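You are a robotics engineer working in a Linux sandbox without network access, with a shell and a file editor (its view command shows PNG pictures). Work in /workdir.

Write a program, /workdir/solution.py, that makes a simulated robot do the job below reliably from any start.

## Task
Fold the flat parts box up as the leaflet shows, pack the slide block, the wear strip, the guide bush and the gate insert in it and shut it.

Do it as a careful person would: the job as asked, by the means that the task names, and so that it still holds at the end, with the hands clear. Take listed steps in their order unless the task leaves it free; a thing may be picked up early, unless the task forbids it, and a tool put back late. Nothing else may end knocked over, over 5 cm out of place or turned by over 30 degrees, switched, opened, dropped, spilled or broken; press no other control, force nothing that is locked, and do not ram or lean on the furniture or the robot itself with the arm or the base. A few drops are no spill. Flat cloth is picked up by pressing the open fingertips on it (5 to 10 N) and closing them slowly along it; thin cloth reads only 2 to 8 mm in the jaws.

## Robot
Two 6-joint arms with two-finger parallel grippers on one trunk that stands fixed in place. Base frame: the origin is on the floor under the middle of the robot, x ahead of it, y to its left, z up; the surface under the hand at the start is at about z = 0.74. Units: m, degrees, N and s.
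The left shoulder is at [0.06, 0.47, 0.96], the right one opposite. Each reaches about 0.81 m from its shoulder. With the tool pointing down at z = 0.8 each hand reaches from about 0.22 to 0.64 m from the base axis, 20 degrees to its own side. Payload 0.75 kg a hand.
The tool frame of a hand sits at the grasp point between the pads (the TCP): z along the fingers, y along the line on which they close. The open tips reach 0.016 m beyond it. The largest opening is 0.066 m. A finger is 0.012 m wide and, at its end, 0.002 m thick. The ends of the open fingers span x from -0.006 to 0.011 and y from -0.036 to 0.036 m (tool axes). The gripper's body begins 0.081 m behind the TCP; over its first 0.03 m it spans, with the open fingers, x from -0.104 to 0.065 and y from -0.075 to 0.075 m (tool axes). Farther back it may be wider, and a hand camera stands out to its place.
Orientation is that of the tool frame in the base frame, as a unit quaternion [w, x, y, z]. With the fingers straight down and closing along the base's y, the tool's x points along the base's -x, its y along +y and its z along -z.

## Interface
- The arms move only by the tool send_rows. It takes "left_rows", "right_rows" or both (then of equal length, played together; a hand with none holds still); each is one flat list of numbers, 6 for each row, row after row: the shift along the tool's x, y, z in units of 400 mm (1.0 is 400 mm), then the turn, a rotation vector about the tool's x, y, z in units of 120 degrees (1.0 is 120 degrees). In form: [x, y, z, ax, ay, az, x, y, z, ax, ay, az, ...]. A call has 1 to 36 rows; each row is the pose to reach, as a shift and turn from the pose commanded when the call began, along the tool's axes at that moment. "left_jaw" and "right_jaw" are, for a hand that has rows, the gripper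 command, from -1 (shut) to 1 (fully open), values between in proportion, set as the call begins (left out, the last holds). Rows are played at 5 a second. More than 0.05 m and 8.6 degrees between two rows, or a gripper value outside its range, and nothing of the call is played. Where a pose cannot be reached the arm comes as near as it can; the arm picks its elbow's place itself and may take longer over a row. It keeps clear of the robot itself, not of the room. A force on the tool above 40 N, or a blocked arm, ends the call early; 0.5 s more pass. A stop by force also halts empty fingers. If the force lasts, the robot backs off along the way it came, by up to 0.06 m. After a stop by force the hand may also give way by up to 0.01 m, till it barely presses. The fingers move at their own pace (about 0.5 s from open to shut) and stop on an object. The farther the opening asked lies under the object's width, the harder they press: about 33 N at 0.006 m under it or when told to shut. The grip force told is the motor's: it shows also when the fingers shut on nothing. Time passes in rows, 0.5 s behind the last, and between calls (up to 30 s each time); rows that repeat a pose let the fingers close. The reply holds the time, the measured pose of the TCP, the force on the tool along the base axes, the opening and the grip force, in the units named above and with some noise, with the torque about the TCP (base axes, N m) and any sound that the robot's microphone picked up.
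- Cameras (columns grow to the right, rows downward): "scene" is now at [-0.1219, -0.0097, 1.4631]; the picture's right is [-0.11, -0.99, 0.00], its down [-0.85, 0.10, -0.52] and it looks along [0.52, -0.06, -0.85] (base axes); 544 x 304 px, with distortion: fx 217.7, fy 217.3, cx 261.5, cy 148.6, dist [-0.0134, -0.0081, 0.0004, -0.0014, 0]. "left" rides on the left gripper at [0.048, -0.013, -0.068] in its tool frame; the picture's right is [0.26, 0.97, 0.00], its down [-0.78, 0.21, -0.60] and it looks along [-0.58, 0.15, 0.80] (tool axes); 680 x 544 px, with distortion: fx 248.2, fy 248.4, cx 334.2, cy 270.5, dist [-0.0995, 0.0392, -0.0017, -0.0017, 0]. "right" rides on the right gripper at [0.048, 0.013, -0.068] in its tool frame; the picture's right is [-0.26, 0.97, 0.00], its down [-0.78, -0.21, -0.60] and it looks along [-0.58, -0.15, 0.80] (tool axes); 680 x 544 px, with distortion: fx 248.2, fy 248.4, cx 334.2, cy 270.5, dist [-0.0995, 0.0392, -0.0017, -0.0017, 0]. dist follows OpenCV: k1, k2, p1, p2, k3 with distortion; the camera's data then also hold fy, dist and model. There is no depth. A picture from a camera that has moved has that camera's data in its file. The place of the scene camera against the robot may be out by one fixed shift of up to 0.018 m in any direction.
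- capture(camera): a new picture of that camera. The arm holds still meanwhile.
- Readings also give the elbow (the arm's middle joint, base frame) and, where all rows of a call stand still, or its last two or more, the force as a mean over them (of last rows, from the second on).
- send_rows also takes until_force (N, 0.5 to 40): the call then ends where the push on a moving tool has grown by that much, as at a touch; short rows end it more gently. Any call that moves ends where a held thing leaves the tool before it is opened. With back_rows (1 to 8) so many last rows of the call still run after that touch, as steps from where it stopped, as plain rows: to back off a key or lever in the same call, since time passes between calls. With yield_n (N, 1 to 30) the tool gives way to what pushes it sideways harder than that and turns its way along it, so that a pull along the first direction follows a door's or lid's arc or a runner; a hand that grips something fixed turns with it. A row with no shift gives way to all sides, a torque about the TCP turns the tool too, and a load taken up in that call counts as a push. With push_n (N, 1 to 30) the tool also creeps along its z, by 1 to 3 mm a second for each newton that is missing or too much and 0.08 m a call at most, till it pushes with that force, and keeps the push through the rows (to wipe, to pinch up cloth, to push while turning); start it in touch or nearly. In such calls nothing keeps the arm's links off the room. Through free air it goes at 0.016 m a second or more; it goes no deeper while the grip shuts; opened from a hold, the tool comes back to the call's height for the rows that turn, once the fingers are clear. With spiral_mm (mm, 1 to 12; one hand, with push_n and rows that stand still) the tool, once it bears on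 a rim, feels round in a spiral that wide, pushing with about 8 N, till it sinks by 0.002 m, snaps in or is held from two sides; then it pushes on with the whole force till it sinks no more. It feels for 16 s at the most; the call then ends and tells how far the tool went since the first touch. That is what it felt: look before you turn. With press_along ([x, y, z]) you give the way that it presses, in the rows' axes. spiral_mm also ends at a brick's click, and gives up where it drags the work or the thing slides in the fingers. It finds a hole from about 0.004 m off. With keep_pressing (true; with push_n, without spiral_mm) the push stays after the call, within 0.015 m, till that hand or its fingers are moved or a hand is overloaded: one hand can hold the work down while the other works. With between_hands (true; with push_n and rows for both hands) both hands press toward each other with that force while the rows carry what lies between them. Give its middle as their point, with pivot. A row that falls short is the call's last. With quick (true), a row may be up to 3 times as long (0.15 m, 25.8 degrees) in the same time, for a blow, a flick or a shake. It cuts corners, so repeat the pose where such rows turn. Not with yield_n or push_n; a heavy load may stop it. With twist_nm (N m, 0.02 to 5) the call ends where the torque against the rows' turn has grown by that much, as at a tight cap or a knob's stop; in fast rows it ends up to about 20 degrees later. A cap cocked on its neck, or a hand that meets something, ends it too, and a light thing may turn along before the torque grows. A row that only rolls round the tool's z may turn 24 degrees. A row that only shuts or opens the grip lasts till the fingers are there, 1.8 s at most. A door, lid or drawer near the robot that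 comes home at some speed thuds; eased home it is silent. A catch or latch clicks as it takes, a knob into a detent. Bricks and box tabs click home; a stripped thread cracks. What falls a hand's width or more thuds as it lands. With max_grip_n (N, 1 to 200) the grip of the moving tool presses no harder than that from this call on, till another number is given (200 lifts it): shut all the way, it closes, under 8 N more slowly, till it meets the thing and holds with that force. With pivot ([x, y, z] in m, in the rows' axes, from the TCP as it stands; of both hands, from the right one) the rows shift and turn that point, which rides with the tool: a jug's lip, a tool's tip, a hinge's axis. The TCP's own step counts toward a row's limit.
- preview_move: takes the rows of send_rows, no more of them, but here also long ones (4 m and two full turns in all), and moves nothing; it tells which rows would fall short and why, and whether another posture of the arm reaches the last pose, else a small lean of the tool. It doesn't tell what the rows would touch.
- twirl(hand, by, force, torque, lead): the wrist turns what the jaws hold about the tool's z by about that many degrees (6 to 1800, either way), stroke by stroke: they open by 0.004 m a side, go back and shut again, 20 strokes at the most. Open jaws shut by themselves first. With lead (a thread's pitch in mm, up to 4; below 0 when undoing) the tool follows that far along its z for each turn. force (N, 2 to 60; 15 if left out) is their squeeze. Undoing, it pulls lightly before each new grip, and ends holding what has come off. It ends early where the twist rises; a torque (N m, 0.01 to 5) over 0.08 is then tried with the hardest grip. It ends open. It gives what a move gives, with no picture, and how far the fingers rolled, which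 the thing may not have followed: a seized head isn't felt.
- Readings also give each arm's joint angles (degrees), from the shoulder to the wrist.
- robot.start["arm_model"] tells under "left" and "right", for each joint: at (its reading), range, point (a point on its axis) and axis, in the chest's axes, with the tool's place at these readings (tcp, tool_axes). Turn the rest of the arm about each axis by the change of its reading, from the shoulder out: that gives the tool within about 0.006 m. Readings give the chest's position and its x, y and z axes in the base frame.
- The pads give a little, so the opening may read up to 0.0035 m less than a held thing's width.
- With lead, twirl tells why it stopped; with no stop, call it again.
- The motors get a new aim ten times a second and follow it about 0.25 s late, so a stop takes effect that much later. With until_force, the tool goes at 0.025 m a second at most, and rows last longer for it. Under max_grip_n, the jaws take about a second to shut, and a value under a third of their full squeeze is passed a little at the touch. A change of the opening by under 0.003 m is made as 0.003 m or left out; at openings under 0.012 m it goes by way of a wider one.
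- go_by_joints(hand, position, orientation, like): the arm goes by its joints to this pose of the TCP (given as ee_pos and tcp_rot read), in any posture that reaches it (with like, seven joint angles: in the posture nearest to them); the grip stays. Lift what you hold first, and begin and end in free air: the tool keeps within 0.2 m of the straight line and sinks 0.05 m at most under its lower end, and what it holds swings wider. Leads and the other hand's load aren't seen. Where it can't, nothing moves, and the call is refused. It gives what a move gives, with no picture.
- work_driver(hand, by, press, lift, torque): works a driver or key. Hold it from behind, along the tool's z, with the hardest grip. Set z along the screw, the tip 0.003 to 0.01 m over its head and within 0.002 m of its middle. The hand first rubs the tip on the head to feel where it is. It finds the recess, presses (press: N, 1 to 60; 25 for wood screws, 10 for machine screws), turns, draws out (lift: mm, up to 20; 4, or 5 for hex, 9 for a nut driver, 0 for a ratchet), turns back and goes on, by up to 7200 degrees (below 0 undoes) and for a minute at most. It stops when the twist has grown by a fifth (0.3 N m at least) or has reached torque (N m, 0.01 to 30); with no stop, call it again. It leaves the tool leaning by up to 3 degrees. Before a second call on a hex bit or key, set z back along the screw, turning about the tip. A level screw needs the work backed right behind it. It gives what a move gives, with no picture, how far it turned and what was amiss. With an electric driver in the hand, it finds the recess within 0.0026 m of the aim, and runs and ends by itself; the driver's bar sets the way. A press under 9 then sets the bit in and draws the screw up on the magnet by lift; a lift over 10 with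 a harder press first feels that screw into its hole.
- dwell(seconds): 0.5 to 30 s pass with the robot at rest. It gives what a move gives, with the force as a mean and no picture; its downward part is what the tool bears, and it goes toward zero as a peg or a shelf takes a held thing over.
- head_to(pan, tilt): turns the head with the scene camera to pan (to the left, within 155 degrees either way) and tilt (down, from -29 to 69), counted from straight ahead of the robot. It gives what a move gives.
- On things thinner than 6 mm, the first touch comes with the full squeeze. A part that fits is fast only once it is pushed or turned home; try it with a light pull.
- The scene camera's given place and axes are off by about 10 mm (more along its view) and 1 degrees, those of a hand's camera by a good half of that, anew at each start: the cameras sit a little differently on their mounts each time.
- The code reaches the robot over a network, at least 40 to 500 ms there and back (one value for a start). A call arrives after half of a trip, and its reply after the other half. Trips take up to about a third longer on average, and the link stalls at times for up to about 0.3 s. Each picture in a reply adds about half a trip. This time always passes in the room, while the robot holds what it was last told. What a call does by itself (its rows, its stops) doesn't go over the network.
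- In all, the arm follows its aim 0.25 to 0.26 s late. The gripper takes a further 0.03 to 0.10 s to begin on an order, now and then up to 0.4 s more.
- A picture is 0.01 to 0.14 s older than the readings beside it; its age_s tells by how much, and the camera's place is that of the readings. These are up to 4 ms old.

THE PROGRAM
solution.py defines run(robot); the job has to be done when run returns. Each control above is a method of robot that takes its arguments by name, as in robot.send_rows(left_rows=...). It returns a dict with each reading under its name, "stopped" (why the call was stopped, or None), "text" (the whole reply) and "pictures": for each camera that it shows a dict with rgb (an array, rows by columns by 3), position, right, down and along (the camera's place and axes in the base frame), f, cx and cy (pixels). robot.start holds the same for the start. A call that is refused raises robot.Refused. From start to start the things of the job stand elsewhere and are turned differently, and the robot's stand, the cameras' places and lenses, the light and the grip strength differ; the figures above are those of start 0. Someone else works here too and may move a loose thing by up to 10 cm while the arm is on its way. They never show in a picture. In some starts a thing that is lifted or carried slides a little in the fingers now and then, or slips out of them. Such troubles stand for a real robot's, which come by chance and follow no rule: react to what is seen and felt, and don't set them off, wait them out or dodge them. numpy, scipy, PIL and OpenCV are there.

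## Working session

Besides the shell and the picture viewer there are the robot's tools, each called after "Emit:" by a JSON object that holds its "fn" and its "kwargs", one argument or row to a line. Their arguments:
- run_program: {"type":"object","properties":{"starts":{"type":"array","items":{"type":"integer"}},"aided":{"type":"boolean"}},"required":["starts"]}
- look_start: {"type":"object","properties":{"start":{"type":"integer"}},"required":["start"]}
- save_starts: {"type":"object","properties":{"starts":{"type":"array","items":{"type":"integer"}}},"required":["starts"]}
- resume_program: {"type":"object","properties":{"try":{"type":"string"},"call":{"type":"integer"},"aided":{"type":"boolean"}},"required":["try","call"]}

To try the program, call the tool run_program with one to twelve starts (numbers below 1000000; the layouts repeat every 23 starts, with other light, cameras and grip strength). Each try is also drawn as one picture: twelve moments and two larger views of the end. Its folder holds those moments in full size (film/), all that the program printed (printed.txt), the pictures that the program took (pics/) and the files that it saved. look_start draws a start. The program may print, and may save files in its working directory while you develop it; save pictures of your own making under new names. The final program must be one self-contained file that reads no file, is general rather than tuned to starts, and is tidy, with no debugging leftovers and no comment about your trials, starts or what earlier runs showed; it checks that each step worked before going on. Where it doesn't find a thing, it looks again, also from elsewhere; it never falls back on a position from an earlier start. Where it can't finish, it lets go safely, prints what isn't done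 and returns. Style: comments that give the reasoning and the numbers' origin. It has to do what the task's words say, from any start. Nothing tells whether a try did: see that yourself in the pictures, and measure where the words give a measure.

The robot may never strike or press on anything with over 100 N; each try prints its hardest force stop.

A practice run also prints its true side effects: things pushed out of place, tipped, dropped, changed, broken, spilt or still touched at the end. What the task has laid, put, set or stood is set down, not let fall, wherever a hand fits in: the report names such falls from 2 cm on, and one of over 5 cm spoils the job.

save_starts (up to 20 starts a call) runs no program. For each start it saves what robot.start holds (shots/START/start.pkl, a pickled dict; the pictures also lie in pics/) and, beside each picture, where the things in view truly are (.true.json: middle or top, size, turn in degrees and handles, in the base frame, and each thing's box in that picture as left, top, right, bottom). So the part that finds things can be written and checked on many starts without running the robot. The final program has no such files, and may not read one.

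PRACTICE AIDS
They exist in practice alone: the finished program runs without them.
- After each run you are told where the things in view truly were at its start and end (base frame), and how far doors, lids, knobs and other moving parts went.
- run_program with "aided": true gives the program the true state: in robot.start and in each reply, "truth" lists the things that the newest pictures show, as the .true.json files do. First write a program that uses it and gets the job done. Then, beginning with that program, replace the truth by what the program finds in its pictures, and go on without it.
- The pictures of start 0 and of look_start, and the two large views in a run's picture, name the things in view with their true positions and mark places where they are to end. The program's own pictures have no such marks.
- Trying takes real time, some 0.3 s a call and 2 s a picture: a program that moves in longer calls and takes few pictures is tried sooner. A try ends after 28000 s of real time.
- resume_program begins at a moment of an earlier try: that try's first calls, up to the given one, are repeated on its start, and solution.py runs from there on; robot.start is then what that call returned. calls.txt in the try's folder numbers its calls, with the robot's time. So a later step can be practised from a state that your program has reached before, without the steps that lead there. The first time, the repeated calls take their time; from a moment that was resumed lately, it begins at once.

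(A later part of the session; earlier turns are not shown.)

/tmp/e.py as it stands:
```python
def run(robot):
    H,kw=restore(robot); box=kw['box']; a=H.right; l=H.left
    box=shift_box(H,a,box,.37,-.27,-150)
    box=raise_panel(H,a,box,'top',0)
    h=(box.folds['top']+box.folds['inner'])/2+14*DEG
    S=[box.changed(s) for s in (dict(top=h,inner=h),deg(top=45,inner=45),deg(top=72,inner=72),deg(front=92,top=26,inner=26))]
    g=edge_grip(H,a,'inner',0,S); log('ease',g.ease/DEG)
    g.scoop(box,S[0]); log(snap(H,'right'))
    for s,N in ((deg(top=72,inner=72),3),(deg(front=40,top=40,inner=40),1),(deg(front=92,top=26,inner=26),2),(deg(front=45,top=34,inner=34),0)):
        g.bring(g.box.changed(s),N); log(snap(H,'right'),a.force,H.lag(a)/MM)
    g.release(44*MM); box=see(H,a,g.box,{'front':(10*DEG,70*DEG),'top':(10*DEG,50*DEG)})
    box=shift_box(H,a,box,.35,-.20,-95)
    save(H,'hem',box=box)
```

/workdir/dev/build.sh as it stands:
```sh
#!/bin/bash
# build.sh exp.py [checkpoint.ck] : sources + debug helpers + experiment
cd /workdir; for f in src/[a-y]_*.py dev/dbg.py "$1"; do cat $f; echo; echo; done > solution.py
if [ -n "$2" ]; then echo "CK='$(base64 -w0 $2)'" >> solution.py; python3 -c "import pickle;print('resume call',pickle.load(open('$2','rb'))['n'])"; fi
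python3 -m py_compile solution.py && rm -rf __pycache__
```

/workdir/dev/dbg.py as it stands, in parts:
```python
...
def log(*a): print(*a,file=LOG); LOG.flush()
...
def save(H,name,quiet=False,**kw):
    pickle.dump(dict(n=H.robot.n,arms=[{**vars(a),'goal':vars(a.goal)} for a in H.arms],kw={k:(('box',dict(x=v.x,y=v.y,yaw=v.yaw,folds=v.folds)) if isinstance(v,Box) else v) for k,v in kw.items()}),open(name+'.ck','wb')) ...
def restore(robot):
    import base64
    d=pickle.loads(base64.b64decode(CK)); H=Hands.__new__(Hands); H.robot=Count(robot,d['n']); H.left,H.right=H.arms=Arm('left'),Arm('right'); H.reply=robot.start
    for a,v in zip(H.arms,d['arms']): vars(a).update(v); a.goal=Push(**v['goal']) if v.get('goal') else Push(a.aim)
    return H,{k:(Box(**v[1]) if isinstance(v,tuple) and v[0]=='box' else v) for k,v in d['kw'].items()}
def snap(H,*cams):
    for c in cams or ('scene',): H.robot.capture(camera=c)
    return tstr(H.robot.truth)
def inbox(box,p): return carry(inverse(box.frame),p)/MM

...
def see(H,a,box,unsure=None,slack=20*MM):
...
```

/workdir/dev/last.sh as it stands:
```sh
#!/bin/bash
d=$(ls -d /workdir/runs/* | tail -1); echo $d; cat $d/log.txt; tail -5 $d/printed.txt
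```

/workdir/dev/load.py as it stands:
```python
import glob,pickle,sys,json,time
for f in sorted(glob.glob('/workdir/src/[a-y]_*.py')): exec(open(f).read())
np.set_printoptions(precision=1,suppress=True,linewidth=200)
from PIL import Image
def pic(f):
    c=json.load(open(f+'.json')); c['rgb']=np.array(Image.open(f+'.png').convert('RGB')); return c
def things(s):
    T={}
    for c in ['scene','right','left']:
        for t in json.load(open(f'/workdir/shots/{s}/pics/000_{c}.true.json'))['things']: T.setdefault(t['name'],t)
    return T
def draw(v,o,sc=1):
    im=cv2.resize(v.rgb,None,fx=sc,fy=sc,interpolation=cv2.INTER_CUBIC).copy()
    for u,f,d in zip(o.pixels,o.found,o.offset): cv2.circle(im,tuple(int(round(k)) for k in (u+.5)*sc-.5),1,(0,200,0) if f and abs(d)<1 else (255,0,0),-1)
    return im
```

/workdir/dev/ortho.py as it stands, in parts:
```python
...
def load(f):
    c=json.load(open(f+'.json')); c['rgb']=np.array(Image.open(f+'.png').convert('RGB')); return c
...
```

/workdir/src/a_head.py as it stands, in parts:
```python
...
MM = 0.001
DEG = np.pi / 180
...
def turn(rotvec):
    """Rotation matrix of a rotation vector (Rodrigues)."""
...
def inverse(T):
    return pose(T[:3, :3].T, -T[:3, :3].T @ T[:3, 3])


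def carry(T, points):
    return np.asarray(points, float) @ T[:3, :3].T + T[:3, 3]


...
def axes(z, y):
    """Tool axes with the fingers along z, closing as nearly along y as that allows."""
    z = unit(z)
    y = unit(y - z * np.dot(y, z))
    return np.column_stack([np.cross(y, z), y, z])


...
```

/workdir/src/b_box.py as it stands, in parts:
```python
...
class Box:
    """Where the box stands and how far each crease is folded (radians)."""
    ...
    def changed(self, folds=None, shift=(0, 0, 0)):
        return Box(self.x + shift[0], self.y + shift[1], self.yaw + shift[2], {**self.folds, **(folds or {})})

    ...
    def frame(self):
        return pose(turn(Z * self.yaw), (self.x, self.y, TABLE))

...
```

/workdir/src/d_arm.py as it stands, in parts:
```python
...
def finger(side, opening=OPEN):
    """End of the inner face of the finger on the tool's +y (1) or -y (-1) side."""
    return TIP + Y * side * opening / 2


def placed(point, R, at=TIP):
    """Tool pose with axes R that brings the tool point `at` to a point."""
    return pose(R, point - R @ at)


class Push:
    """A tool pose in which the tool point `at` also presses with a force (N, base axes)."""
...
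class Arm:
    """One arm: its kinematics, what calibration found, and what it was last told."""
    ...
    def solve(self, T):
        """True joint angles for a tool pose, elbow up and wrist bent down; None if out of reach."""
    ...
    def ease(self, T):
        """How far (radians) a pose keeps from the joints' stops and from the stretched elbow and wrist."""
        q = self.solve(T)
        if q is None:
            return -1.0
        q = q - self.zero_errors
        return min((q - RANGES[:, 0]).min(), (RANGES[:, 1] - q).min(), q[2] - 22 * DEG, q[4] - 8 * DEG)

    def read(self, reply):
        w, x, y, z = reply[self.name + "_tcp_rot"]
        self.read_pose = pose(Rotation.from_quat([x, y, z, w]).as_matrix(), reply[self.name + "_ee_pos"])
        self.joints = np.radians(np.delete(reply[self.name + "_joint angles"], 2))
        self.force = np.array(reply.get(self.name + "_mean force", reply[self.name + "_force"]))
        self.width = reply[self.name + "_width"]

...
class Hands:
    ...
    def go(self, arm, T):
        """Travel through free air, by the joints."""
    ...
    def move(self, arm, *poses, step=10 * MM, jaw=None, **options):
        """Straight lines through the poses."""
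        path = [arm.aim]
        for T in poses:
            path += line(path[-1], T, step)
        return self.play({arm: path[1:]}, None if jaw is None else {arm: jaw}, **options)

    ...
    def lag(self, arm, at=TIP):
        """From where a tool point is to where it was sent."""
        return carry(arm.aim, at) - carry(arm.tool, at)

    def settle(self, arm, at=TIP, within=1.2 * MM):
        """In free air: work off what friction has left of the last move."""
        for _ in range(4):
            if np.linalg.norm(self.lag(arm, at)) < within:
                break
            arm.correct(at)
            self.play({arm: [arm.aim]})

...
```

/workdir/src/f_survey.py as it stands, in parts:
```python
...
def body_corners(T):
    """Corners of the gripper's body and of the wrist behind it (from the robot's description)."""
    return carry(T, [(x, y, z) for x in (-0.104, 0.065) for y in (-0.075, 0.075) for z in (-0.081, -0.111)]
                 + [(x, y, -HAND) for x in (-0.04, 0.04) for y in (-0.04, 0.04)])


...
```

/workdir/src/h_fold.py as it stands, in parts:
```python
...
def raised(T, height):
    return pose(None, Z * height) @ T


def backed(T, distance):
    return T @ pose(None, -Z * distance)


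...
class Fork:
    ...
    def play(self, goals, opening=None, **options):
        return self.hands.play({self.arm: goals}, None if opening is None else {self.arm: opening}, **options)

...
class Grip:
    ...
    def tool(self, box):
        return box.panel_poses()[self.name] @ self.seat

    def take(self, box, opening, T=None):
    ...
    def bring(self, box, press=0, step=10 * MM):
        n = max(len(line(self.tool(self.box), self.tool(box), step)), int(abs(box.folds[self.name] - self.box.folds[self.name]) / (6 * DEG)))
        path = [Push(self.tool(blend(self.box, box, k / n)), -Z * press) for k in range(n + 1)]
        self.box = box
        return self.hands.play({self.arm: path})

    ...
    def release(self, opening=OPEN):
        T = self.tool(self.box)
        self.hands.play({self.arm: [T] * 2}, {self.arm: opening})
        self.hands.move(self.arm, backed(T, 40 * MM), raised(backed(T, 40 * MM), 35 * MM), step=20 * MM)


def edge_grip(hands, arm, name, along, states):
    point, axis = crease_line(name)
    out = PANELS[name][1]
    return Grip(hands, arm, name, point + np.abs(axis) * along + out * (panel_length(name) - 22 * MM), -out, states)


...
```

View /workdir/start0/pics/000_scene.png

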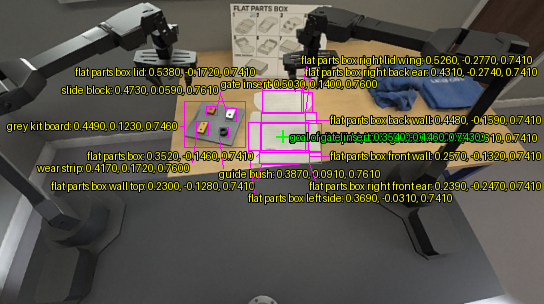

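View /workdir/runs/032_start0/pics/315_right.png

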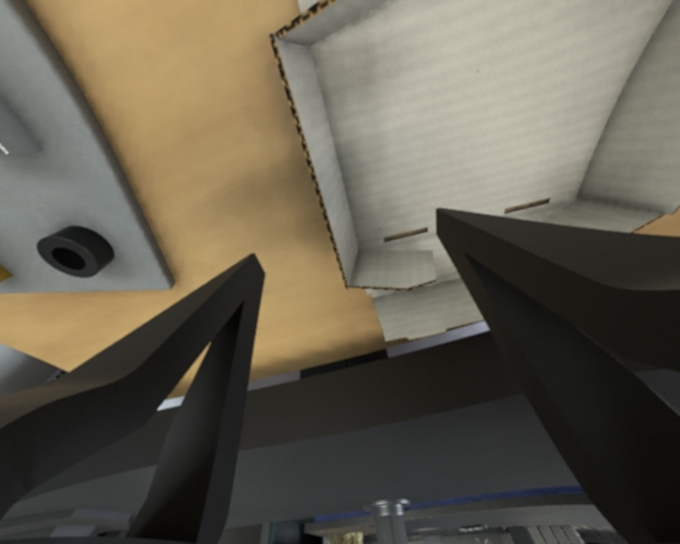

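View /workdir/runs/032_start0/film.png

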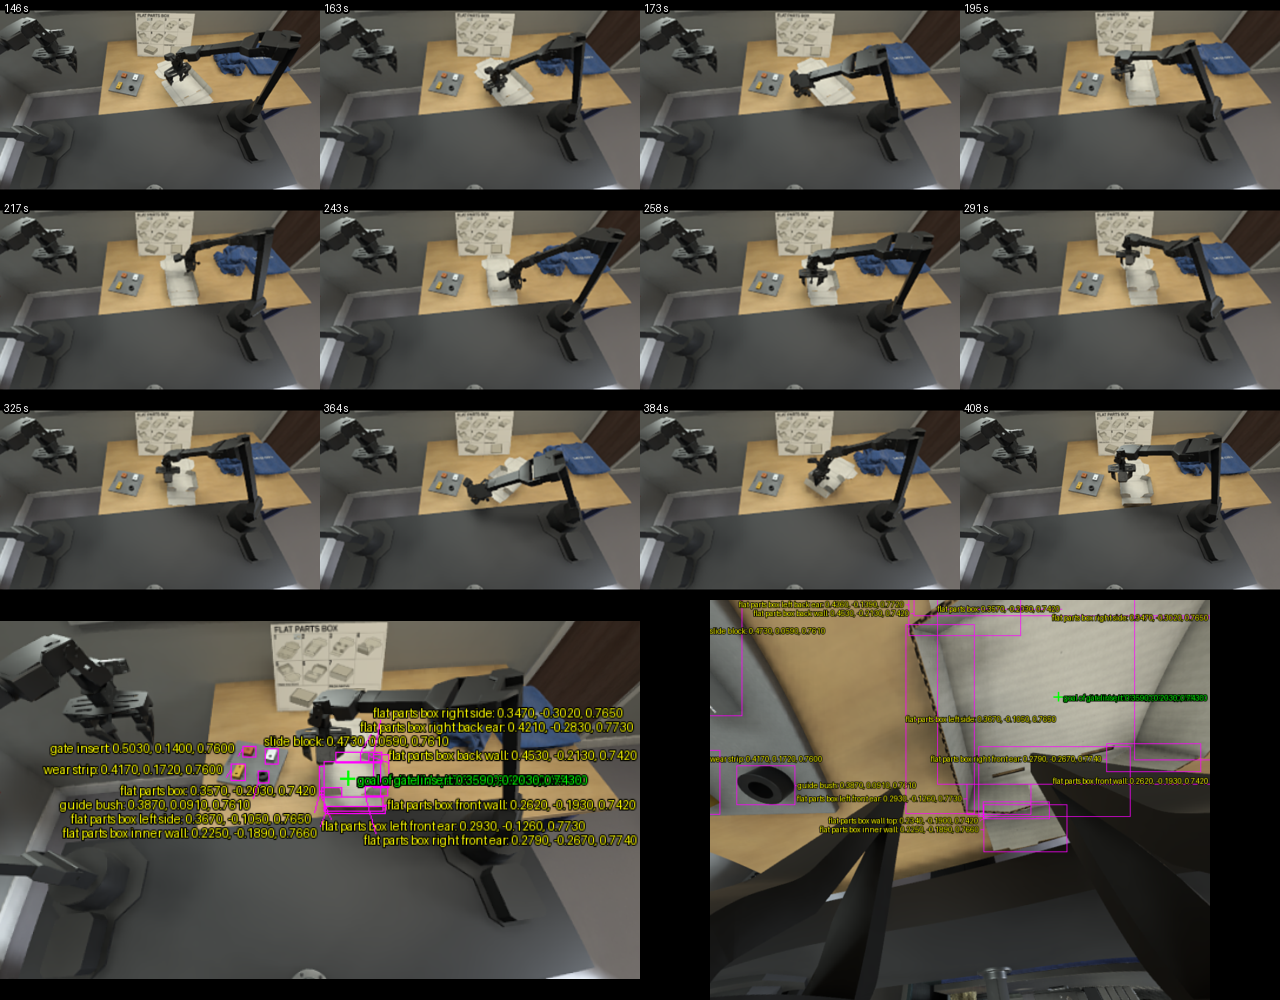

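```bash
cd /workdir
cp /tmp/lib.py dev/lib.py
cat > dev/x.sh <<'EOF'
#!/bin/bash
cd /workdir; cat dev/lib.py dev/e.py > /tmp/exp.py; dev/build.sh /tmp/exp.py $1
EOF
chmod +x dev/x.sh
cat > /tmp/t.py <<'EOF'
exec(open('/workdir/dev/load.py').read())
l=Arm('left'); r=Arm('right')
def deg(**k): return {n.replace('_',' '):v*DEG for n,v in k.items()}
def straddle(box,x,y,z,tilt,lean,opening,side):
    R=box.frame[:3,:3]@turn(X*tilt)@axes(-Z*np.cos(lean)+X*np.sin(lean),side*Y)
    return placed(carry(box.frame,[x,y,z]),R,finger(-side,opening))
for st in ((.35,-.2,-95),(.35,-.19,-100),(.36,-.2,-110),(.35,-.19,-85)):
  b=Box(st[0],st[1],st[2]*DEG)
  print(st)
  for x in (-.03,0):
   for lean in (20,30,40):
    o=[]
    for tilt,z in ((20,.047),(0,.045),(0,.015)):
      es=[(l.ease(straddle(b,x,-.073,z,tilt*DEG,lean*DEG,.04,s))/DEG,s) for s in (1,-1)]
      e,s=max(es); T=straddle(b,x,-.073,z,tilt*DEG,lean*DEG,.04,s)
      o.append('%5.1f s%d xmin %.3f q %s'%(e,s,body_corners(T)[:,0].min(),None if l.solve(T) is None else np.round(l.solve(T)/DEG).astype(int)))
    print('  ',x,lean,' | '.join(o))
EOF
python3 /tmp/t.py
```

```text
(0.35, -0.2, -95)
   -0.03 20  10.0 s-1 xmin 0.179 q [ 72  60  44 -12  50 160] | -57.3 s1 xmin 0.219 q None | -57.3 s1 xmin 0.219 q None
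   -0.03 30  16.3 s-1 xmin 0.181 q [ 70  54  60  -7  31 155] |   8.4 s-1 xmin 0.225 q [ 65  62  44  19  50 140] |   5.4 s-1 xmin 0.225 q [ 65  65  44  20  47 139]
   -0.03 40   8.4 s1 xmin 0.172 q [ 69  51  69  10  16 -42] |  13.4 s-1 xmin 0.226 q [ 63  57  58  36  35 123] |   9.9 s-1 xmin 0.226 q [ 63  60  58  39  33 120]
   0 20 -57.3 s1 xmin 0.168 q None | -57.3 s1 xmin 0.217 q None | -57.3 s1 xmin 0.217 q None
   0 30   9.0 s-1 xmin 0.179 q [ 72  61  46  -7  38 155] | -57.3 s1 xmin 0.219 q None | -57.3 s1 xmin 0.219 q None
   0 40  13.0 s1 xmin 0.169 q [ 70  57  57   5  22 -36] |   6.4 s-1 xmin 0.224 q [ 65  64  44  30  40 132] |   3.0 s-1 xmin 0.224 q [ 65  67  43  32  38 130]
(0.35, -0.19, -100)
   -0.03 20  14.4 s-1 xmin 0.183 q [ 71  56  53  -9  44 152] |  -1.1 s-1 xmin 0.225 q [ 65  71  22  12  71 143] |  -3.3 s-1 xmin 0.225 q [ 65  73  23  12  68 142]
   -0.03 30  19.0 s-1 xmin 0.187 q [ 68  51  66   1  28 142] |  10.3 s-1 xmin 0.228 q [ 63  60  48  23  50 132] |   7.3 s-1 xmin 0.228 q [ 63  63  48  24  48 130]
   -0.03 40   8.6 s1 xmin 0.176 q [ 66  49  73  29  17 -66] |  14.3 s-1 xmin 0.232 q [ 61  56  60  41  38 114] |  10.8 s-1 xmin 0.232 q [ 61  59  60  43  36 111]
   0 20   5.7 s-1 xmin 0.177 q [ 72  64  36  -9  53 152] | -57.3 s1 xmin 0.212 q None | -57.3 s1 xmin 0.212 q None
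   0 30  13.1 s-1 xmin 0.181 q [ 70  57  54  -1  34 145] |   0.3 s-1 xmin 0.223 q [ 65  70  28  20  59 138] |  -2.7 s-1 xmin 0.223 q [ 65  73  27  20  57 137]
   0 40  12.7 s1 xmin 0.171 q [ 68  54  63  19  21 -55] |   8.2 s-1 xmin 0.227 q [ 63  62  48  35  42 122] |   4.8 s-1 xmin 0.227 q [ 63  65  47  37  40 120]
(0.36, -0.2, -110)
   -0.03 20  12.6 s-1 xmin 0.203 q [ 67  57  50   0  45 134] | -57.3 s1 xmin 0.227 q None | -57.3 s1 xmin 0.227 q None
   -0.03 30  16.3 s-1 xmin 0.211 q [ 64  54  60  16  33 118] |   0.6 s-1 xmin 0.248 q [ 60  69  28  25  64 123] |  -2.4 s-1 xmin 0.248 q [ 60  72  28  26  62 121]
   -0.03 40  17.4 s-1 xmin 0.221 q [62 53 67 44 26 90] |   6.7 s-1 xmin 0.255 q [ 58  63  45  40  52 108] |   3.3 s-1 xmin 0.255 q [ 58  67  44  41  50 106]
   0 20   4.5 s-1 xmin 0.193 q [ 69  66  33  -1  53 136] | -57.3 s1 xmin 0.217 q None | -57.3 s1 xmin 0.217 q None
   0 30  10.9 s-1 xmin 0.201 q [ 67  59  49  12  37 124] | -57.3 s1 xmin 0.225 q None | -57.3 s1 xmin 0.225 q None
   0 40  13.0 s-1 xmin 0.211 q [ 64  57  58  36  29 100] |  -1.3 s-1 xmin 0.245 q [ 60  71  29  36  57 117] |  -5.0 s-1 xmin 0.245 q [ 60  75  27  36  56 115]
(0.35, -0.19, -85)
   -0.03 20   5.8 s1 xmin 0.175 q [ 75  64  36 -18  57  -8] |  -1.2 s-1 xmin 0.207 q [ 68  71  21   6  68 161] |  -3.4 s-1 xmin 0.207 q [ 68  73  23   6  65 161]
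   -0.03 30  14.8 s1 xmin 0.170 q [ 73  55  57 -19  36  -5] |  11.7 s-1 xmin 0.206 q [ 67  58  50  13  43 154] |   8.6 s-1 xmin 0.206 q [ 67  61  50  14  40 153]
   -0.03 40   9.4 s1 xmin 0.167 q [ 72  51  69 -22  17  -2] |  16.3 s-1 xmin 0.206 q [ 66  54  64  28  26 139] |  12.9 s-1 xmin 0.206 q [ 66  57  64  32  24 136]
   0 20 -57.3 s1 xmin 0.178 q None | -57.3 s1 xmin 0.214 q None | -57.3 s1 xmin 0.214 q None
   0 30   5.9 s1 xmin 0.173 q [ 74  64  39 -16  44  -8] |   0.6 s-1 xmin 0.209 q [ 68  69  28  11  54 159] |  -2.4 s-1 xmin 0.209 q [ 68  72  28  11  51 158]
   0 40  12.7 s1 xmin 0.169 q [ 73  57  56 -17  24  -7] |   9.6 s-1 xmin 0.208 q [ 67  60  51  22  32 147] |   6.2 s-1 xmin 0.208 q [ 67  64  50  24  30 145]
```

```bash
cd /workdir; cat > /tmp/t.py <<'EOF'
exec(open('/workdir/dev/load.py').read())
l=Arm('left'); r=Arm('right')
def deg(**k): return {n.replace('_',' '):v*DEG for n,v in k.items()}
def straddle(box,x,y,z,tilt,lean,opening,side):
    R=box.frame[:3,:3]@turn(X*tilt)@axes(-Z*np.cos(lean)+X*np.sin(lean),side*Y)
    return placed(carry(box.frame,[x,y,z]),R,finger(-side,opening))
for st in ((.35,-.2,-95),(.35,-.2,-85),(.35,-.22,-80),(.35,-.23,-70)):
  b=Box(st[0],st[1],st[2]*DEG)
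  print(st)
  for ang in (72,62):
   for al in (-.02,.0,.02):
    s=b.changed(deg(left_side=ang)); g=edge_grip(None,l,'left side',al,[s]); T=g.tool(s); c=carry(inverse(b.frame),body_corners(T))
    print('   left',ang,al,'ease %.0f'%(g.ease/DEG),None if l.solve(T) is None else np.round(l.solve(T)/DEG),c.min(0)/MM,c.max(0)/MM)
  S=[b.changed(s) for s in (deg(top=5,inner=85),deg(front=70,top=10,inner=45))]
  g=edge_grip(None,r,'inner',.03,S)
  for s in S: T=g.tool(s); c=carry(inverse(b.frame),body_corners(T)); print('   pull ease %.0f'%(g.ease/DEG),np.round(r.solve(T)/DEG),c.min(0)/MM,c.max(0)/MM,'xmin %.3f'%body_corners(T)[:,0].min())
  for sd in (1,-1):
   for tilt,z in ((20,.047),(0,.015)):
      T=straddle(b,.03,-.073,z,tilt*DEG,0,.04,sd); c=carry(inverse(b.frame),body_corners(T))
      print('   strad',sd,'ease %.0f'%(r.ease(T)/DEG),np.round(r.solve(T)/DEG),c.min(0)/MM,c.max(0)/MM,'xmin %.3f'%body_corners(T)[:,0].min())
EOF
python3 /tmp/t.py
```

```text
(0.35, -0.2, -95)
   left 72 -0.02 ease 11 [  61.   59.   48.   12.   58. -129.] [-210.4 -127.2   96.4] [-58.5  41.8 244.9]
   left 72 0.0 ease 7 [  59.   63.   40.   12.   63. -130.] [-210.4 -107.2   96.4] [-58.5  61.8 244.9]
   left 72 0.02 ease 1 [  58.   69.   28.   12.   69. -130.] [-210.4  -87.2   96.4] [-58.5  81.8 244.9]
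   left 62 -0.02 ease 17 [  58.   53.   64.   24.   43. -142.] [-240.8 -127.2   75.9] [-83.5  41.8 234.7]
   left 62 0.0 ease 14 [  57.   56.   58.   24.   46. -142.] [-240.8 -107.2   75.9] [-83.5  61.8 234.7]
   left 62 0.02 ease 11 [  55.   59.   52.   23.   49. -142.] [-240.8  -87.2   75.9] [-83.5  81.8 234.7]
   pull ease 25 [ 58.  16. 132.   0.  33. -27.] [ -77.2 -202.4  122.1] [ 91.8 -52.4 240.8] xmin 0.140
   pull ease 25 [ 36.  28. 105.  23.  76. -61.] [-77.2 -81.9 109.7] [ 91.8  80.4 272.9] xmin 0.260
   strad 1 ease -2 [  57.   12.  133.  -36.   31. -177.] [ -31.8 -168.1  119.3] [137.2 -16.9 270.2] xmin 0.171
   strad 1 ease 27 [ 46.  21. 124.   0.  35. 141.] [ -31.8 -128.   112. ] [137.2  22.  230.7] xmin 0.211
   strad -1 ease 24 [ 58.  13. 131. -36.  32.   3.] [ -77.2 -168.1  119.3] [ 91.8 -16.9 270.2] xmin 0.175
   strad -1 ease 27 [ 47.  22. 123.   0.  35. -38.] [ -77.2 -128.   112. ] [ 91.8  22.  230.7] xmin 0.214
(0.35, -0.2, -85)
   left 72 -0.02 ease 13 [  63.   57.   53.    8.   54. -115.] [-210.4 -127.2   96.4] [-58.5  41.8 244.9]
   left 72 0.0 ease 11 [  62.   59.   49.    9.   56. -117.] [-210.4 -107.2   96.4] [-58.5  61.8 244.9]
   left 72 0.02 ease 9 [  60.   61.   44.    9.   59. -119.] [-210.4  -87.2   96.4] [-58.5  81.8 244.9]
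   left 62 -0.02 ease 20 [  62.   50.   69.   18.   36. -126.] [-240.8 -127.2   75.9] [-83.5  41.8 234.7]
   left 62 0.0 ease 18 [  60.   52.   66.   19.   38. -128.] [-240.8 -107.2   75.9] [-83.5  61.8 234.7]
   left 62 0.02 ease 16 [  58.   54.   63.   19.   40. -129.] [-240.8  -87.2   75.9] [-83.5  81.8 234.7]
   pull ease 23 [ 55.  14. 135.   0.  31. -40.] [ -77.2 -202.4  122.1] [ 91.8 -52.4 240.8] xmin 0.142
   pull ease 23 [ 36.  29. 103.  18.  79. -67.] [-77.2 -81.9 109.7] [ 91.8  80.4 272.9] xmin 0.262
   strad 1 ease 4 [ 54.  10. 136. -37.  25. 171.] [ -31.8 -168.1  119.3] [137.2 -16.9 270.2] xmin 0.180
   strad 1 ease 26 [ 44.  21. 124.   0.  34. 129.] [ -31.8 -128.   112. ] [137.2  22.  230.7] xmin 0.220
   strad -1 ease 18 [ 55.  11. 135. -37.  26.  -8.] [ -77.2 -168.1  119.3] [ 91.8 -16.9 270.2] xmin 0.176
   strad -1 ease 27 [ 45.  22. 123.   0.  35. -50.] [ -77.2 -128.   112. ] [ 91.8  22.  230.7] xmin 0.216
(0.35, -0.22, -80)
   left 72 -0.02 ease 9 [  66.   61.   44.    5.   57. -106.] [-210.4 -127.2   96.4] [-58.5  41.8 244.9]
   left 72 0.0 ease 7 [  64.   63.   40.    6.   59. -108.] [-210.4 -107.2   96.4] [-58.5  61.8 244.9]
   left 72 0.02 ease 5 [  62.   65.   36.    6.   62. -110.] [-210.4  -87.2   96.4] [-58.5  81.8 244.9]
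   left 62 -0.02 ease 17 [  65.   53.   64.   12.   36. -113.] [-240.8 -127.2   75.9] [-83.5  41.8 234.7]
   left 62 0.0 ease 16 [  63.   54.   61.   13.   38. -116.] [-240.8 -107.2   75.9] [-83.5  61.8 234.7]
   left 62 0.02 ease 14 [  61.   56.   58.   14.   40. -118.] [-240.8  -87.2   75.9] [-83.5  81.8 234.7]
   pull ease 21 [ 50.  11. 140.   0.  29. -50.] [ -77.2 -202.4  122.1] [ 91.8 -52.4 240.8] xmin 0.137
   pull ease 21 [ 34.  28. 105.  14.  80. -72.] [-77.2 -81.9 109.7] [ 91.8  80.4 272.9] xmin 0.256
   strad 1 ease 12 [ 49.   7. 140. -38.  21. 163.] [ -31.8 -168.1  119.3] [137.2 -16.9 270.2] xmin 0.179
   strad 1 ease 25 [ 41.  20. 127.   0.  33. 121.] [ -31.8 -128.   112. ] [137.2  22.  230.7] xmin 0.218
   strad -1 ease 13 [ 50.   8. 139. -37.  21. -16.] [ -77.2 -168.1  119.3] [ 91.8 -16.9 270.2] xmin 0.171
   strad -1 ease 25 [ 41.  20. 127.   0.  33. -59.] [ -77.2 -128.   112. ] [ 91.8  22.  230.7] xmin 0.211
(0.35, -0.23, -70)
   left 72 -0.02 ease 5 [ 69.  65.  37.   0.  60. -91.] [-210.4 -127.2   96.4] [-58.5  41.8 244.9]
   left 72 0.0 ease 5 [ 67.  65.  36.   1.  61. -93.] [-210.4 -107.2   96.4] [-58.5  61.8 244.9]
   left 72 0.02 ease 4 [ 65.  66.  35.   2.  61. -95.] [-210.4  -87.2   96.4] [-58.5  81.8 244.9]
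   left 62 -0.02 ease 15 [ 69.  55.  60.   1.  37. -92.] [-240.8 -127.2   75.9] [-83.5  41.8 234.7]
   left 62 0.0 ease 15 [ 67.  55.  60.   2.  37. -95.] [-240.8 -107.2   75.9] [-83.5  61.8 234.7]
   left 62 0.02 ease 15 [ 65.  55.  59.   4.  38. -98.] [-240.8  -87.2   75.9] [-83.5  81.8 234.7]
   pull ease 20 [ 44.   9. 143.   0.  28. -66.] [ -77.2 -202.4  122.1] [ 91.8 -52.4 240.8] xmin 0.133
   pull ease 20 [ 34.  28. 105.   8.  81. -80.] [-77.2 -81.9 109.7] [ 91.8  80.4 272.9] xmin 0.247
   strad 1 ease 7 [ 42.   6. 143. -31.  15. 141.] [ -31.8 -168.1  119.3] [137.2 -16.9 270.2] xmin 0.181
   strad 1 ease 24 [ 37.  19. 128.   0.  32. 107.] [ -31.8 -128.   112. ] [137.2  22.  230.7] xmin 0.219
   strad -1 ease 7 [ 44.   6. 143. -31.  15. -37.] [ -77.2 -168.1  119.3] [ 91.8 -16.9 270.2] xmin 0.166
   strad -1 ease 25 [ 38.  19. 128.   0.  33. -72.] [ -77.2 -128.   112. ] [ 91.8  22.  230.7] xmin 0.203
```

```bash
cd /workdir; cat >> dev/lib.py <<'EOF'
def straddle(box,x,y,z,tilt,opening,side=-1):
    R=box.frame[:3,:3]@turn(X*tilt*DEG)@axes(-Z,side*Y)
    return placed(carry(box.frame,np.array([x,y,z])*MM),R,finger(-side,opening*MM))
def fing(a,box,side=-1):
    return 'B%s A%s w%.1f F%s'%(inbox(box,carry(a.tool,finger(-side,a.width)))[1:],inbox(box,carry(a.tool,finger(side,a.width)))[1:],a.width/MM,a.force)
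EOF
cat > dev/e.py <<'EOF'
def run(robot):
    H,kw=restore(robot); box=kw['box']; a=H.right; l=H.left
    S=[box.changed(s) for s in (deg(top=5,inner=92),deg(front=70,top=10,inner=45))]
    g=edge_grip(H,a,'inner',.03,S)
    H.go(a,raised(g.tool(S[0]),.09))
    held=box.changed(deg(left_side=64)); h=edge_grip(H,l,'left side',0,[held])
    H.go(l,raised(backed(h.tool(held),.04),.05)); h.take(held,44*MM); h.bring(held,3)
    box=see(H,a,held)
    S=[box.changed(s) for s in (deg(top=5,inner=92),)]
    g.take(S[0],44*MM); log(snap(H,'right'))
    for s in (deg(front=20,top=6,inner=80),deg(front=45,top=8,inner=65),deg(front=72,top=10,inner=45)):
        g.bring(g.box.changed(s),0); log(snap(H,'right','left'),a.force,H.lag(a)/MM,H.lag(l)/MM)
    g.bring(g.box.changed(deg(front=45,top=8,inner=65)))
    g.release(44*MM); box=see(H,a,g.box,{'front':(10*DEG,70*DEG),'top':(10*DEG,50*DEG)})
    snap(H)
    save(H,'up',box=box)
EOF
dev/x.sh runs/032_start0/hem.ck
```

```text
resume call 268
```

Emit:
{"fn": "resume_program", "kwargs": {
  "try": "032_start0",
  "call": 268,
  "aided": true
}}

```text
start 0: the program ran to its end; ended at 446 s after 33 calls; force stops 0; side effects: rb left side is still touched; picture: runs/033_start0/film.png
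truly, at the start (base frame, m): flat parts box middle [0.352, -0.146, 0.741], turned -98.0 degrees; slide block middle [0.473, 0.059, 0.761], turned 160.0 degrees; flat parts box inside top [0.354, -0.146, 0.743], turned -98.0 degrees; wear strip middle [0.417, 0.172, 0.76], turned 160.0 degrees; guide bush middle [0.387, 0.091, 0.761], turned 160.0 degrees; gate insert middle [0.503, 0.14, 0.76], turned 160.0 degrees; flat parts box right side middle [0.336, -0.261, 0.741], turned to 0.0 degrees (shut 90.0, open 0.0); flat parts box back wall middle [0.448, -0.159, 0.741], turned to -0.0 degrees (shut 90.0, open 0.0); flat parts box right back ear middle [0.431, -0.274, 0.741], turned to 0.0 degrees (shut 90.0, open 0.0); flat parts box front wall middle [0.257, -0.132, 0.741], turned to -0.0 degrees (shut 90.0, open 0.0); flat parts box right front ear middle [0.239, -0.247, 0.741], turned to -0.0 degrees (shut 90.0, open 0.0); grey kit board middle [0.449, 0.123, 0.746], turned 160.0 degrees; flat parts box wall top middle [0.23, -0.128, 0.741], turned to -0.0 degrees (shut 90.0, open 0.0); flat parts box left side middle [0.369, -0.031, 0.741], turned to 0.0 degrees (shut 90.0, open 0.0); flat parts box lid middle [0.538, -0.172, 0.741], turned to 0.0 degrees (shut 90.0, open 0.0); flat parts box right lid wing middle [0.526, -0.277, 0.741], turned to 0.0 degrees (shut 90.0, open 0.0)
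truly, at the end (base frame, m): flat parts box middle [0.358, -0.203, 0.741], turned -96.0 degrees; slide block middle [0.473, 0.059, 0.761], turned 160.0 degrees; flat parts box inside top [0.36, -0.204, 0.743], turned -96.0 degrees; wear strip middle [0.417, 0.172, 0.76], turned 160.0 degrees; guide bush middle [0.387, 0.091, 0.761], turned 160.0 degrees; gate insert middle [0.503, 0.14, 0.76], turned 160.0 degrees; flat parts box left side middle [0.369, -0.102, 0.764], turned to 64.4 degrees (shut 90.0, open 0.0); flat parts box left back ear middle [0.437, -0.134, 0.775], turned to 82.6 degrees (shut 90.0, open 0.0); flat parts box left front ear middle [0.295, -0.12, 0.776], turned to 83.5 degrees (shut 90.0, open 0.0); flat parts box inner wall middle [0.244, -0.191, 0.793], turned to 68.0 degrees (shut 90.0, open 0.0); flat parts box right front ear middle [0.279, -0.267, 0.774], turned to 82.7 degrees (shut 90.0, open 0.0); flat parts box wall top middle [0.241, -0.191, 0.767], turned to 5.5 degrees (shut 90.0, open 0.0); flat parts box front wall middle [0.265, -0.194, 0.753], turned to 28.9 degrees (shut 90.0, open 0.0); flat parts box back wall middle [0.454, -0.213, 0.741], turned to 0.0 degrees (shut 90.0, open 0.0); flat parts box right side middle [0.348, -0.302, 0.765], turned to 71.9 degrees (shut 90.0, open 0.0); flat parts box right back ear middle [0.421, -0.284, 0.773], turned to 83.2 degrees (shut 90.0, open 0.0)
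truly, parts that move: flat parts box right side turns from 90 (shut) to 0 (open) degrees: 0 at the start, 0 to 72.2 on the way, 71.9 at the end; flat parts box back wall turns from 90 (shut) to 0 (open) degrees: -0 at the start, -0.1 to 4.7 on the way, 0 at the end; flat parts box right back ear turns from 90 (shut) to 0 (open) degrees: 0 at the start, 0 to 83.6 on the way, 83.2 at the end; flat parts box front wall turns from 90 (shut) to 0 (open) degrees: -0 at the start, -0.2 to 61 on the way, 28.9 at the end; flat parts box right front ear turns from 90 (shut) to 0 (open) degrees: -0 at the start, -0 to 83.2 on the way, 82.7 at the end; flat parts box wall top turns from 90 (shut) to 0 (open) degrees: -0 at the start, -0 to 17.4 on the way, 5.5 at the end; flat parts box left side turns from 90 (shut) to 0 (open) degrees: 0 at the start, 0 to 88.4 on the way, 64.4 at the end; flat parts box lid turns from 90 (shut) to 0 (open) degrees: 0 at the start, 0 to 0 on the way, 0 at the end
```

```bash
cd /workdir; dev/last.sh | head -70
```

```text
/workdir/runs/033_start0
   grip width 1.8 [-0.   0.4  2.6] [-2.4  1.9  1.3]
seen [349.1 -203.7 y-95.7] RS=73 LS=65 WT=5 IW=72 RBE=83 LBE=83 RFE=83 LFE=83 fit 0.79 | true [357 -203 741 y-96 t0] LS=64 LBE=83 LFE=84 IW=72 RFE=83 WT=5 RS=72
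  ck 281
   grip width 1.8 [-0.3 -0.3  3.9] [0.3 0.8 0.6]
[356 -204 741 y-96 t0] LS=64 IW=89 WT=8 RFE=83 LBE=83 LFE=84 RS=72
[357 -204 742 y-96 t0] LS=64 IW=80 WT=7 FW=18 RFE=83 LBE=83 LFE=84 RS=72 RBE=83 [-4.7 -3.9 -0.4] [0.6 2.2 1.4] [-2.   1.9  1. ]
[357 -205 743 y-96 t1] LS=65 IW=71 WT=7 FW=40 RFE=83 LBE=83 LFE=84 RS=72 RBE=83 [-7.4 -4.  -1.7] [3.1 1.6 2.4] [-2.1  2.1  0.9]
[361 -203 743 y-95 t1] LS=65 IW=60 WT=6 RFE=83 FW=61 LBE=83 LFE=84 RS=72 RBE=83 [-9.9 -4.2 -0.4] [ 5.3 -0.2  2. ] [-5.1  0.5  1. ]
seen [350.2 -203.4 y-95.8] RS=73 LS=65 FW=31 WT=34 IW=35 RBE=83 LBE=83 RFE=83 LFE=83 fit 0.85 | true [358 -203 741 y-96 t0] LS=64 LBE=83 LFE=84 IW=68 RFE=83 WT=6 FW=29 RS=72 RBE=83
  CHEAT [350.4 -203.2 y-95.8] RS=73 LS=65 FW=29 WT=5 IW=68 RBE=83 LBE=83 RFE=83 LFE=83 fit 0.87
  ck 300
CHECKPOINT up 301 t=444
```

```bash
cd /workdir
cat > dev/e.py <<'EOF'
def run(robot):
    H,kw=restore(robot); box=kw['box']; a=H.right; l=H.left
    Yb=box.frame[:3,1]
    H.play({l:[Push(l.aim,-8*Z-1*Yb)]})
    def tip(phi,tilt):
        u=np.array([-np.cos(phi),np.sin(phi)]); n=np.array([-np.sin(phi),-np.cos(phi)]); w=np.array([-np.sin(tilt*DEG),np.cos(tilt*DEG)])
        c=np.array([-71.4,1.4])+1.4*n
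        return c+56*u-10*w if phi<(90-tilt)*DEG else c+46*u
    p=tip(box.folds['front'],25); x=30
    T=straddle(box,x,p[0]-8,p[1],25,66)
    H.go(a,raised(T,.085)); H.move(a,raised(T,.02),step=20*MM); H.move(a,T); H.settle(a); log(fing(a,box))
    def st(*a_,jaw=None,f=0,**o):
        H.play({a:[Push(straddle(box,x,*w),Yb*f) for w in a_]},None if jaw is None else {a:jaw*MM},**o); log(snap(H,'right','left'),fing(a,box),H.lag(l)/MM,H.reply.get('sound'),H.reply['stopped'])
    st(*[(*tip(ph*DEG,25),25,66) for ph in np.arange(30,66,5)],f=1)
    st(*[(*tip(ph*DEG,25),25,66) for ph in np.arange(67,99,5)],f=2)
    y,z=tip(97*DEG,25)
    st(*[(y,z,25,42)]*2,jaw=42,f=2)
    st(*[(y-1*k/4,z-7*k/4,25-15*k/4,42) for k in range(1,5)],f=2)
    st(*[(y-1,40,10,30)]*2,jaw=30,f=2)
    st(*[(y-1-2*k/4,40-15*k/4,10-10*k/4,30) for k in range(1,5)],f=2)
    st(*[(-71,z,0,20) for z in (25,21,18)],jaw=20,f=1)
    save(H,'hook',box=box)
    st(*[(-72.8,18,0,10)]*5,jaw=0,max_grip_n=15)
    log(H.reply['text'])
    st(*[(-72.8,18,0,10)]*5,jaw=0,max_grip_n=200)
    log(H.reply['text'])
    save(H,'squeezed',box=box)
EOF
dev/x.sh runs/033_start0/up.ck
```

```text
resume call 301
```

Emit:
{"fn": "resume_program", "kwargs": {
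  "try": "033_start0",
  "call": 301,
  "aided": true
}}

```text
start 0: the program ran to its end; ended at 472 s after 31 calls; force stops 0; side effects: rb left side is still touched; picture: runs/034_start0/film.png
truly, at the start (base frame, m): flat parts box middle [0.352, -0.146, 0.741], turned -98.0 degrees; slide block middle [0.473, 0.059, 0.761], turned 160.0 degrees; flat parts box inside top [0.354, -0.146, 0.743], turned -98.0 degrees; wear strip middle [0.417, 0.172, 0.76], turned 160.0 degrees; guide bush middle [0.387, 0.091, 0.761], turned 160.0 degrees; gate insert middle [0.503, 0.14, 0.76], turned 160.0 degrees; flat parts box right side middle [0.336, -0.261, 0.741], turned to 0.0 degrees (shut 90.0, open 0.0); flat parts box back wall middle [0.448, -0.159, 0.741], turned to -0.0 degrees (shut 90.0, open 0.0); flat parts box right back ear middle [0.431, -0.274, 0.741], turned to 0.0 degrees (shut 90.0, open 0.0); flat parts box front wall middle [0.257, -0.132, 0.741], turned to -0.0 degrees (shut 90.0, open 0.0); flat parts box right front ear middle [0.239, -0.247, 0.741], turned to -0.0 degrees (shut 90.0, open 0.0); grey kit board middle [0.449, 0.123, 0.746], turned 160.0 degrees; flat parts box wall top middle [0.23, -0.128, 0.741], turned to -0.0 degrees (shut 90.0, open 0.0); flat parts box left side middle [0.369, -0.031, 0.741], turned to 0.0 degrees (shut 90.0, open 0.0); flat parts box lid middle [0.538, -0.172, 0.741], turned to 0.0 degrees (shut 90.0, open 0.0); flat parts box right lid wing middle [0.526, -0.277, 0.741], turned to 0.0 degrees (shut 90.0, open 0.0)
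truly, at the end (base frame, m): flat parts box middle [0.358, -0.202, 0.741], turned -96.0 degrees; slide block middle [0.473, 0.059, 0.761], turned 160.0 degrees; flat parts box inside top [0.36, -0.202, 0.743], turned -96.0 degrees; wear strip middle [0.417, 0.172, 0.76], turned 160.0 degrees; guide bush middle [0.387, 0.091, 0.761], turned 160.0 degrees; flat parts box left side middle [0.369, -0.1, 0.764], turned to 63.6 degrees (shut 90.0, open 0.0); flat parts box front wall middle [0.266, -0.193, 0.753], turned to 29.0 degrees (shut 90.0, open 0.0); flat parts box right front ear middle [0.277, -0.266, 0.773], turned to 77.8 degrees (shut 90.0, open 0.0); flat parts box inner wall middle [0.246, -0.191, 0.792], turned to 72.3 degrees (shut 90.0, open 0.0); flat parts box wall top middle [0.242, -0.19, 0.767], turned to 4.7 degrees (shut 90.0, open 0.0); flat parts box left back ear middle [0.438, -0.131, 0.776], turned to 82.6 degrees (shut 90.0, open 0.0); flat parts box left front ear middle [0.295, -0.119, 0.776], turned to 83.9 degrees (shut 90.0, open 0.0); flat parts box right side middle [0.349, -0.3, 0.765], turned to 72.7 degrees (shut 90.0, open 0.0); flat parts box right back ear middle [0.422, -0.281, 0.773], turned to 83.2 degrees (shut 90.0, open 0.0); flat parts box back wall middle [0.454, -0.211, 0.742], turned to 0.1 degrees (shut 90.0, open 0.0); flat parts box left lid wing middle [0.558, -0.116, 0.742], turned to 0.8 degrees (shut 90.0, open 0.0)
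truly, parts that move: flat parts box right side turns from 90 (shut) to 0 (open) degrees: 0 at the start, 0 to 74 on the way, 72.7 at the end; flat parts box back wall turns from 90 (shut) to 0 (open) degrees: -0 at the start, -0 to 0.5 on the way, 0.1 at the end; flat parts box right back ear turns from 90 (shut) to 0 (open) degrees: 0 at the start, 0 to 83.2 on the way, 83.2 at the end; flat parts box front wall turns from 90 (shut) to 0 (open) degrees: -0 at the start, -0 to 61 on the way, 29 at the end; flat parts box right front ear turns from 90 (shut) to 0 (open) degrees: -0 at the start, -0 to 101.1 on the way, 77.8 at the end; flat parts box wall top turns from 90 (shut) to 0 (open) degrees: -0 at the start, -0 to 10.3 on the way, 4.7 at the end; flat parts box left side turns from 90 (shut) to 0 (open) degrees: 0 at the start, 0 to 74.3 on the way, 63.6 at the end; flat parts box lid turns from 90 (shut) to 0 (open) degrees: 0 at the start, 0 to 0 on the way, -0 at the end
```

```bash
cd /workdir; dev/last.sh | head -70; ls runs/034_start0/pics/*.png
```

```text
/workdir/runs/034_start0
   STOP time: 450.4
left_ee_pos: [0.3708, -0.0957, 0.7884]
left_tcp_rot: [0.254, 0.967, -0.019, -0.011]
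left_force: [8.4, -9.5, 7.8]
left_torque: [-0.27, 0.15, 0.06]
left_width: 0.0018
left_grasp_force: 32.9

   STOP time: 451.3
left_ee_pos: [0.3708, -0.0957, 0.7884]
left_tcp_rot: [0.254, 0.967, -0.019, -0.011]
left_force: [7.7, -9.1, 8.6]
left_torque: [-0.25, 0.17, 0.07]
left_width: 0.0018
left_grasp_force: 33.3

B[-125.5   58. ] A[-65.9  85.8] w65.8 F[ 0.7 -0.5  2.8]
   STOP time: 452.3
left_ee_pos: [0.3707, -0.0956, 0.7884]
left_tcp_rot: [0.254, 0.967, -0.019, -0.011]
left_force: [6.4, -8.8, 7.7]
left_torque: [-0.27, 0.09, 0.08]
left_width: 0.0018
left_grasp_force: 33.0

[358 -203 742 y-96 t0] LS=63 IW=68 WT=6 RFE=83 LBE=83 FW=29 LFE=84 RS=72 RBE=83 B[-125.5   57.9] A[-65.9  85.6] w65.8 F[0.2 0.1 2.6] [-3.4  0.2  1.9] None None
[359 -202 741 y-96 t0] LS=64 IW=121 RFE=101 LFE=99 LBE=83 FW=41 WT=10 RS=72 RBE=83 B[-63.1  47.7] A[-3.8 76.3] w65.8 F[-5.2 -4.2  4.3] [-4.3 -0.4  1.8] None None
[359 -202 741 y-96 t0] LS=64 RFE=83 IW=72 FW=29 LBE=83 LFE=84 WT=5 RS=72 RBE=83 B[-60.2  46.6] A[-22.4  64.9] w42.0 F[1.4 1.7 4.3] [-4.2 -0.4  1.8] None None
[359 -202 741 y-96 t0] LS=64 RFE=83 FW=29 IW=72 LBE=83 LFE=84 WT=5 RS=72 RBE=83 B[-61.6  39. ] A[-20.4  47. ] w42.0 F[-4.8 -6.2  2. ] [-4.1 -0.5  1.7] None None
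[359 -202 741 y-96 t0] LS=64 RFE=83 FW=29 IW=72 LBE=83 WT=5 LFE=84 RS=72 RBE=83 B[-61.2  38.4] A[-31.6  43.9] w30.1 F[ 4.1  4.5 -3.2] [-4.1 -0.5  1.7] None None
[359 -202 741 y-96 t0] LS=64 RFE=83 FW=29 IW=72 WT=5 LBE=83 LFE=84 RS=72 RBE=83 B[-63.6  24.2] A[-33.5  24.6] w30.1 F[-4.9 -5.   1.6] [-4.  -0.6  1.8] None None
[359 -202 741 y-96 t0] LS=64 RFE=81 FW=29 IW=72 WT=5 LBE=83 LFE=84 RS=74 RBE=83 B[-69.   17.7] A[-49.1  17.8] w19.9 F[-1.7  1.   5.7] [-3.9 -0.6  1.8] None None
CHECKPOINT hook 326 t=466
[359 -202 741 y-96 t0] LS=64 FW=29 RFE=78 IW=72 WT=5 LBE=83 LFE=84 RS=73 RBE=83 B[-67.6  19.2] A[-67.6  19.2] w0.0 F[ 5.4  6.  -5.8] [-3.9 -0.6  1.8] None None
time: 468.9
left_ee_pos: [0.3712, -0.0948, 0.7885]
left_tcp_rot: [0.254, 0.967, -0.017, -0.013]
left_force: [3.0, -3.2, 8.3]
left_mean force: [3.24, -3.04, 9.03]
left_torque: [-0.17, -0.15, 0.11]
left_width: 0.0018
left_grasp_force: 32.8
left_joint angles: [55.8, 57.5, 0.0, 53.7, 24.1, 47.4, -139.4]
left_elbow: [0.2201, 0.234, 1.071]
right_ee_pos: [0.2853, -0.2184, 0.7752]
right_tcp_rot: [0.02, -0.676, 0.737, 0.003]
right_force: [5.8, 6.7, -5.9]
right_mean force: [5.41, 6.01, -5.83]
right_torque: [-0.21, 0.24, -0.08]
right_width: 0.0
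right_grasp_force: 0.1
right_joint angles: [48.1, 20.1, 0.0, 125.2, 0.2, 32.4, -37.2]
right_elbow: [0.166, -0.3519, 1.2212]
right joints allow a turn about the tool's z of: [210.0, -140.0]
chest position: [-0.0001, 0.0001, 0.96]
chest axes: [[1.0, 0.0, 0.0001], [0.0, 1.0, 0.0], [-0.0001, 0.0, 1.0]]
head pan, tilt: [-6.5, 58.5]
[358 -202 741 y-96 t0] LS=64 FW=29 RFE=78 IW=72 WT=5 LBE=83 LFE=84 RS=73 RBE=83 B[-67.7  19.3] A[-67.7  19.3] w0.0 F[ 5.3  5.9 -5.1] [-3.7 -0.7  1.8] None None
time: 471.4
left_ee_pos: [0.3711, -0.0947, 0.7885]
left_tcp_rot: [0.254, 0.967, -0.017, -0.013]
left_force: [3.0, -2.9, 10.1]
left_mean force: [2.76, -3.33, 9.12]
left_torque: [-0.23, -0.15, 0.09]
left_width: 0.0018
left_grasp_force: 33.1
left_joint angles: [55.8, 57.5, 0.0, 53.8, 24.1, 47.5, -139.4]
left_elbow: [0.2201, 0.234, 1.071]
right_ee_pos: [0.2852, -0.2186, 0.7753]
runs/034_start0/pics/352_scene.png
runs/034_start0/pics/358_right.png
runs/034_start0/pics/359_left.png
runs/034_start0/pics/361_right.png
runs/034_start0/pics/362_left.png
runs/034_start0/pics/364_right.png
runs/034_start0/pics/365_left.png
runs/034_start0/pics/367_right.png
runs/034_start0/pics/368_left.png
runs/034_start0/pics/370_right.png
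runs/034_start0/pics/371_left.png
runs/034_start0/pics/373_right.png
runs/034_start0/pics/374_left.png
runs/034_start0/pics/376_right.png
runs/034_start0/pics/377_left.png
runs/034_start0/pics/379_right.png
runs/034_start0/pics/380_left.png
runs/034_start0/pics/383_right.png
runs/034_start0/pics/384_left.png
```

```bash
cd /workdir; sed -n 300,312p runs/034_start0/calls.txt | cut -c1-400; cat runs/034_start0/printed.txt | head; ls runs/034_start0/film
```

```text
300 444.0 s capture
301 445.8 s capture
302 446.9 s send_rows
303 448.9 s go_by_joints
304 450.4 s send_rows
305 451.3 s send_rows
306 452.3 s send_rows
307 452.6 s capture
308 452.9 s capture
309 455.2 s send_rows
310 455.5 s capture
311 455.9 s capture
312 457.2 s send_rows
00_407s.png
01_407s.png
02_430s.png
03_430s.png
04_430s.png
05_446s.png
06_446s.png
07_470s.png
08_470s.png
09_470s.png
10_472s.png
11_472s.png
```

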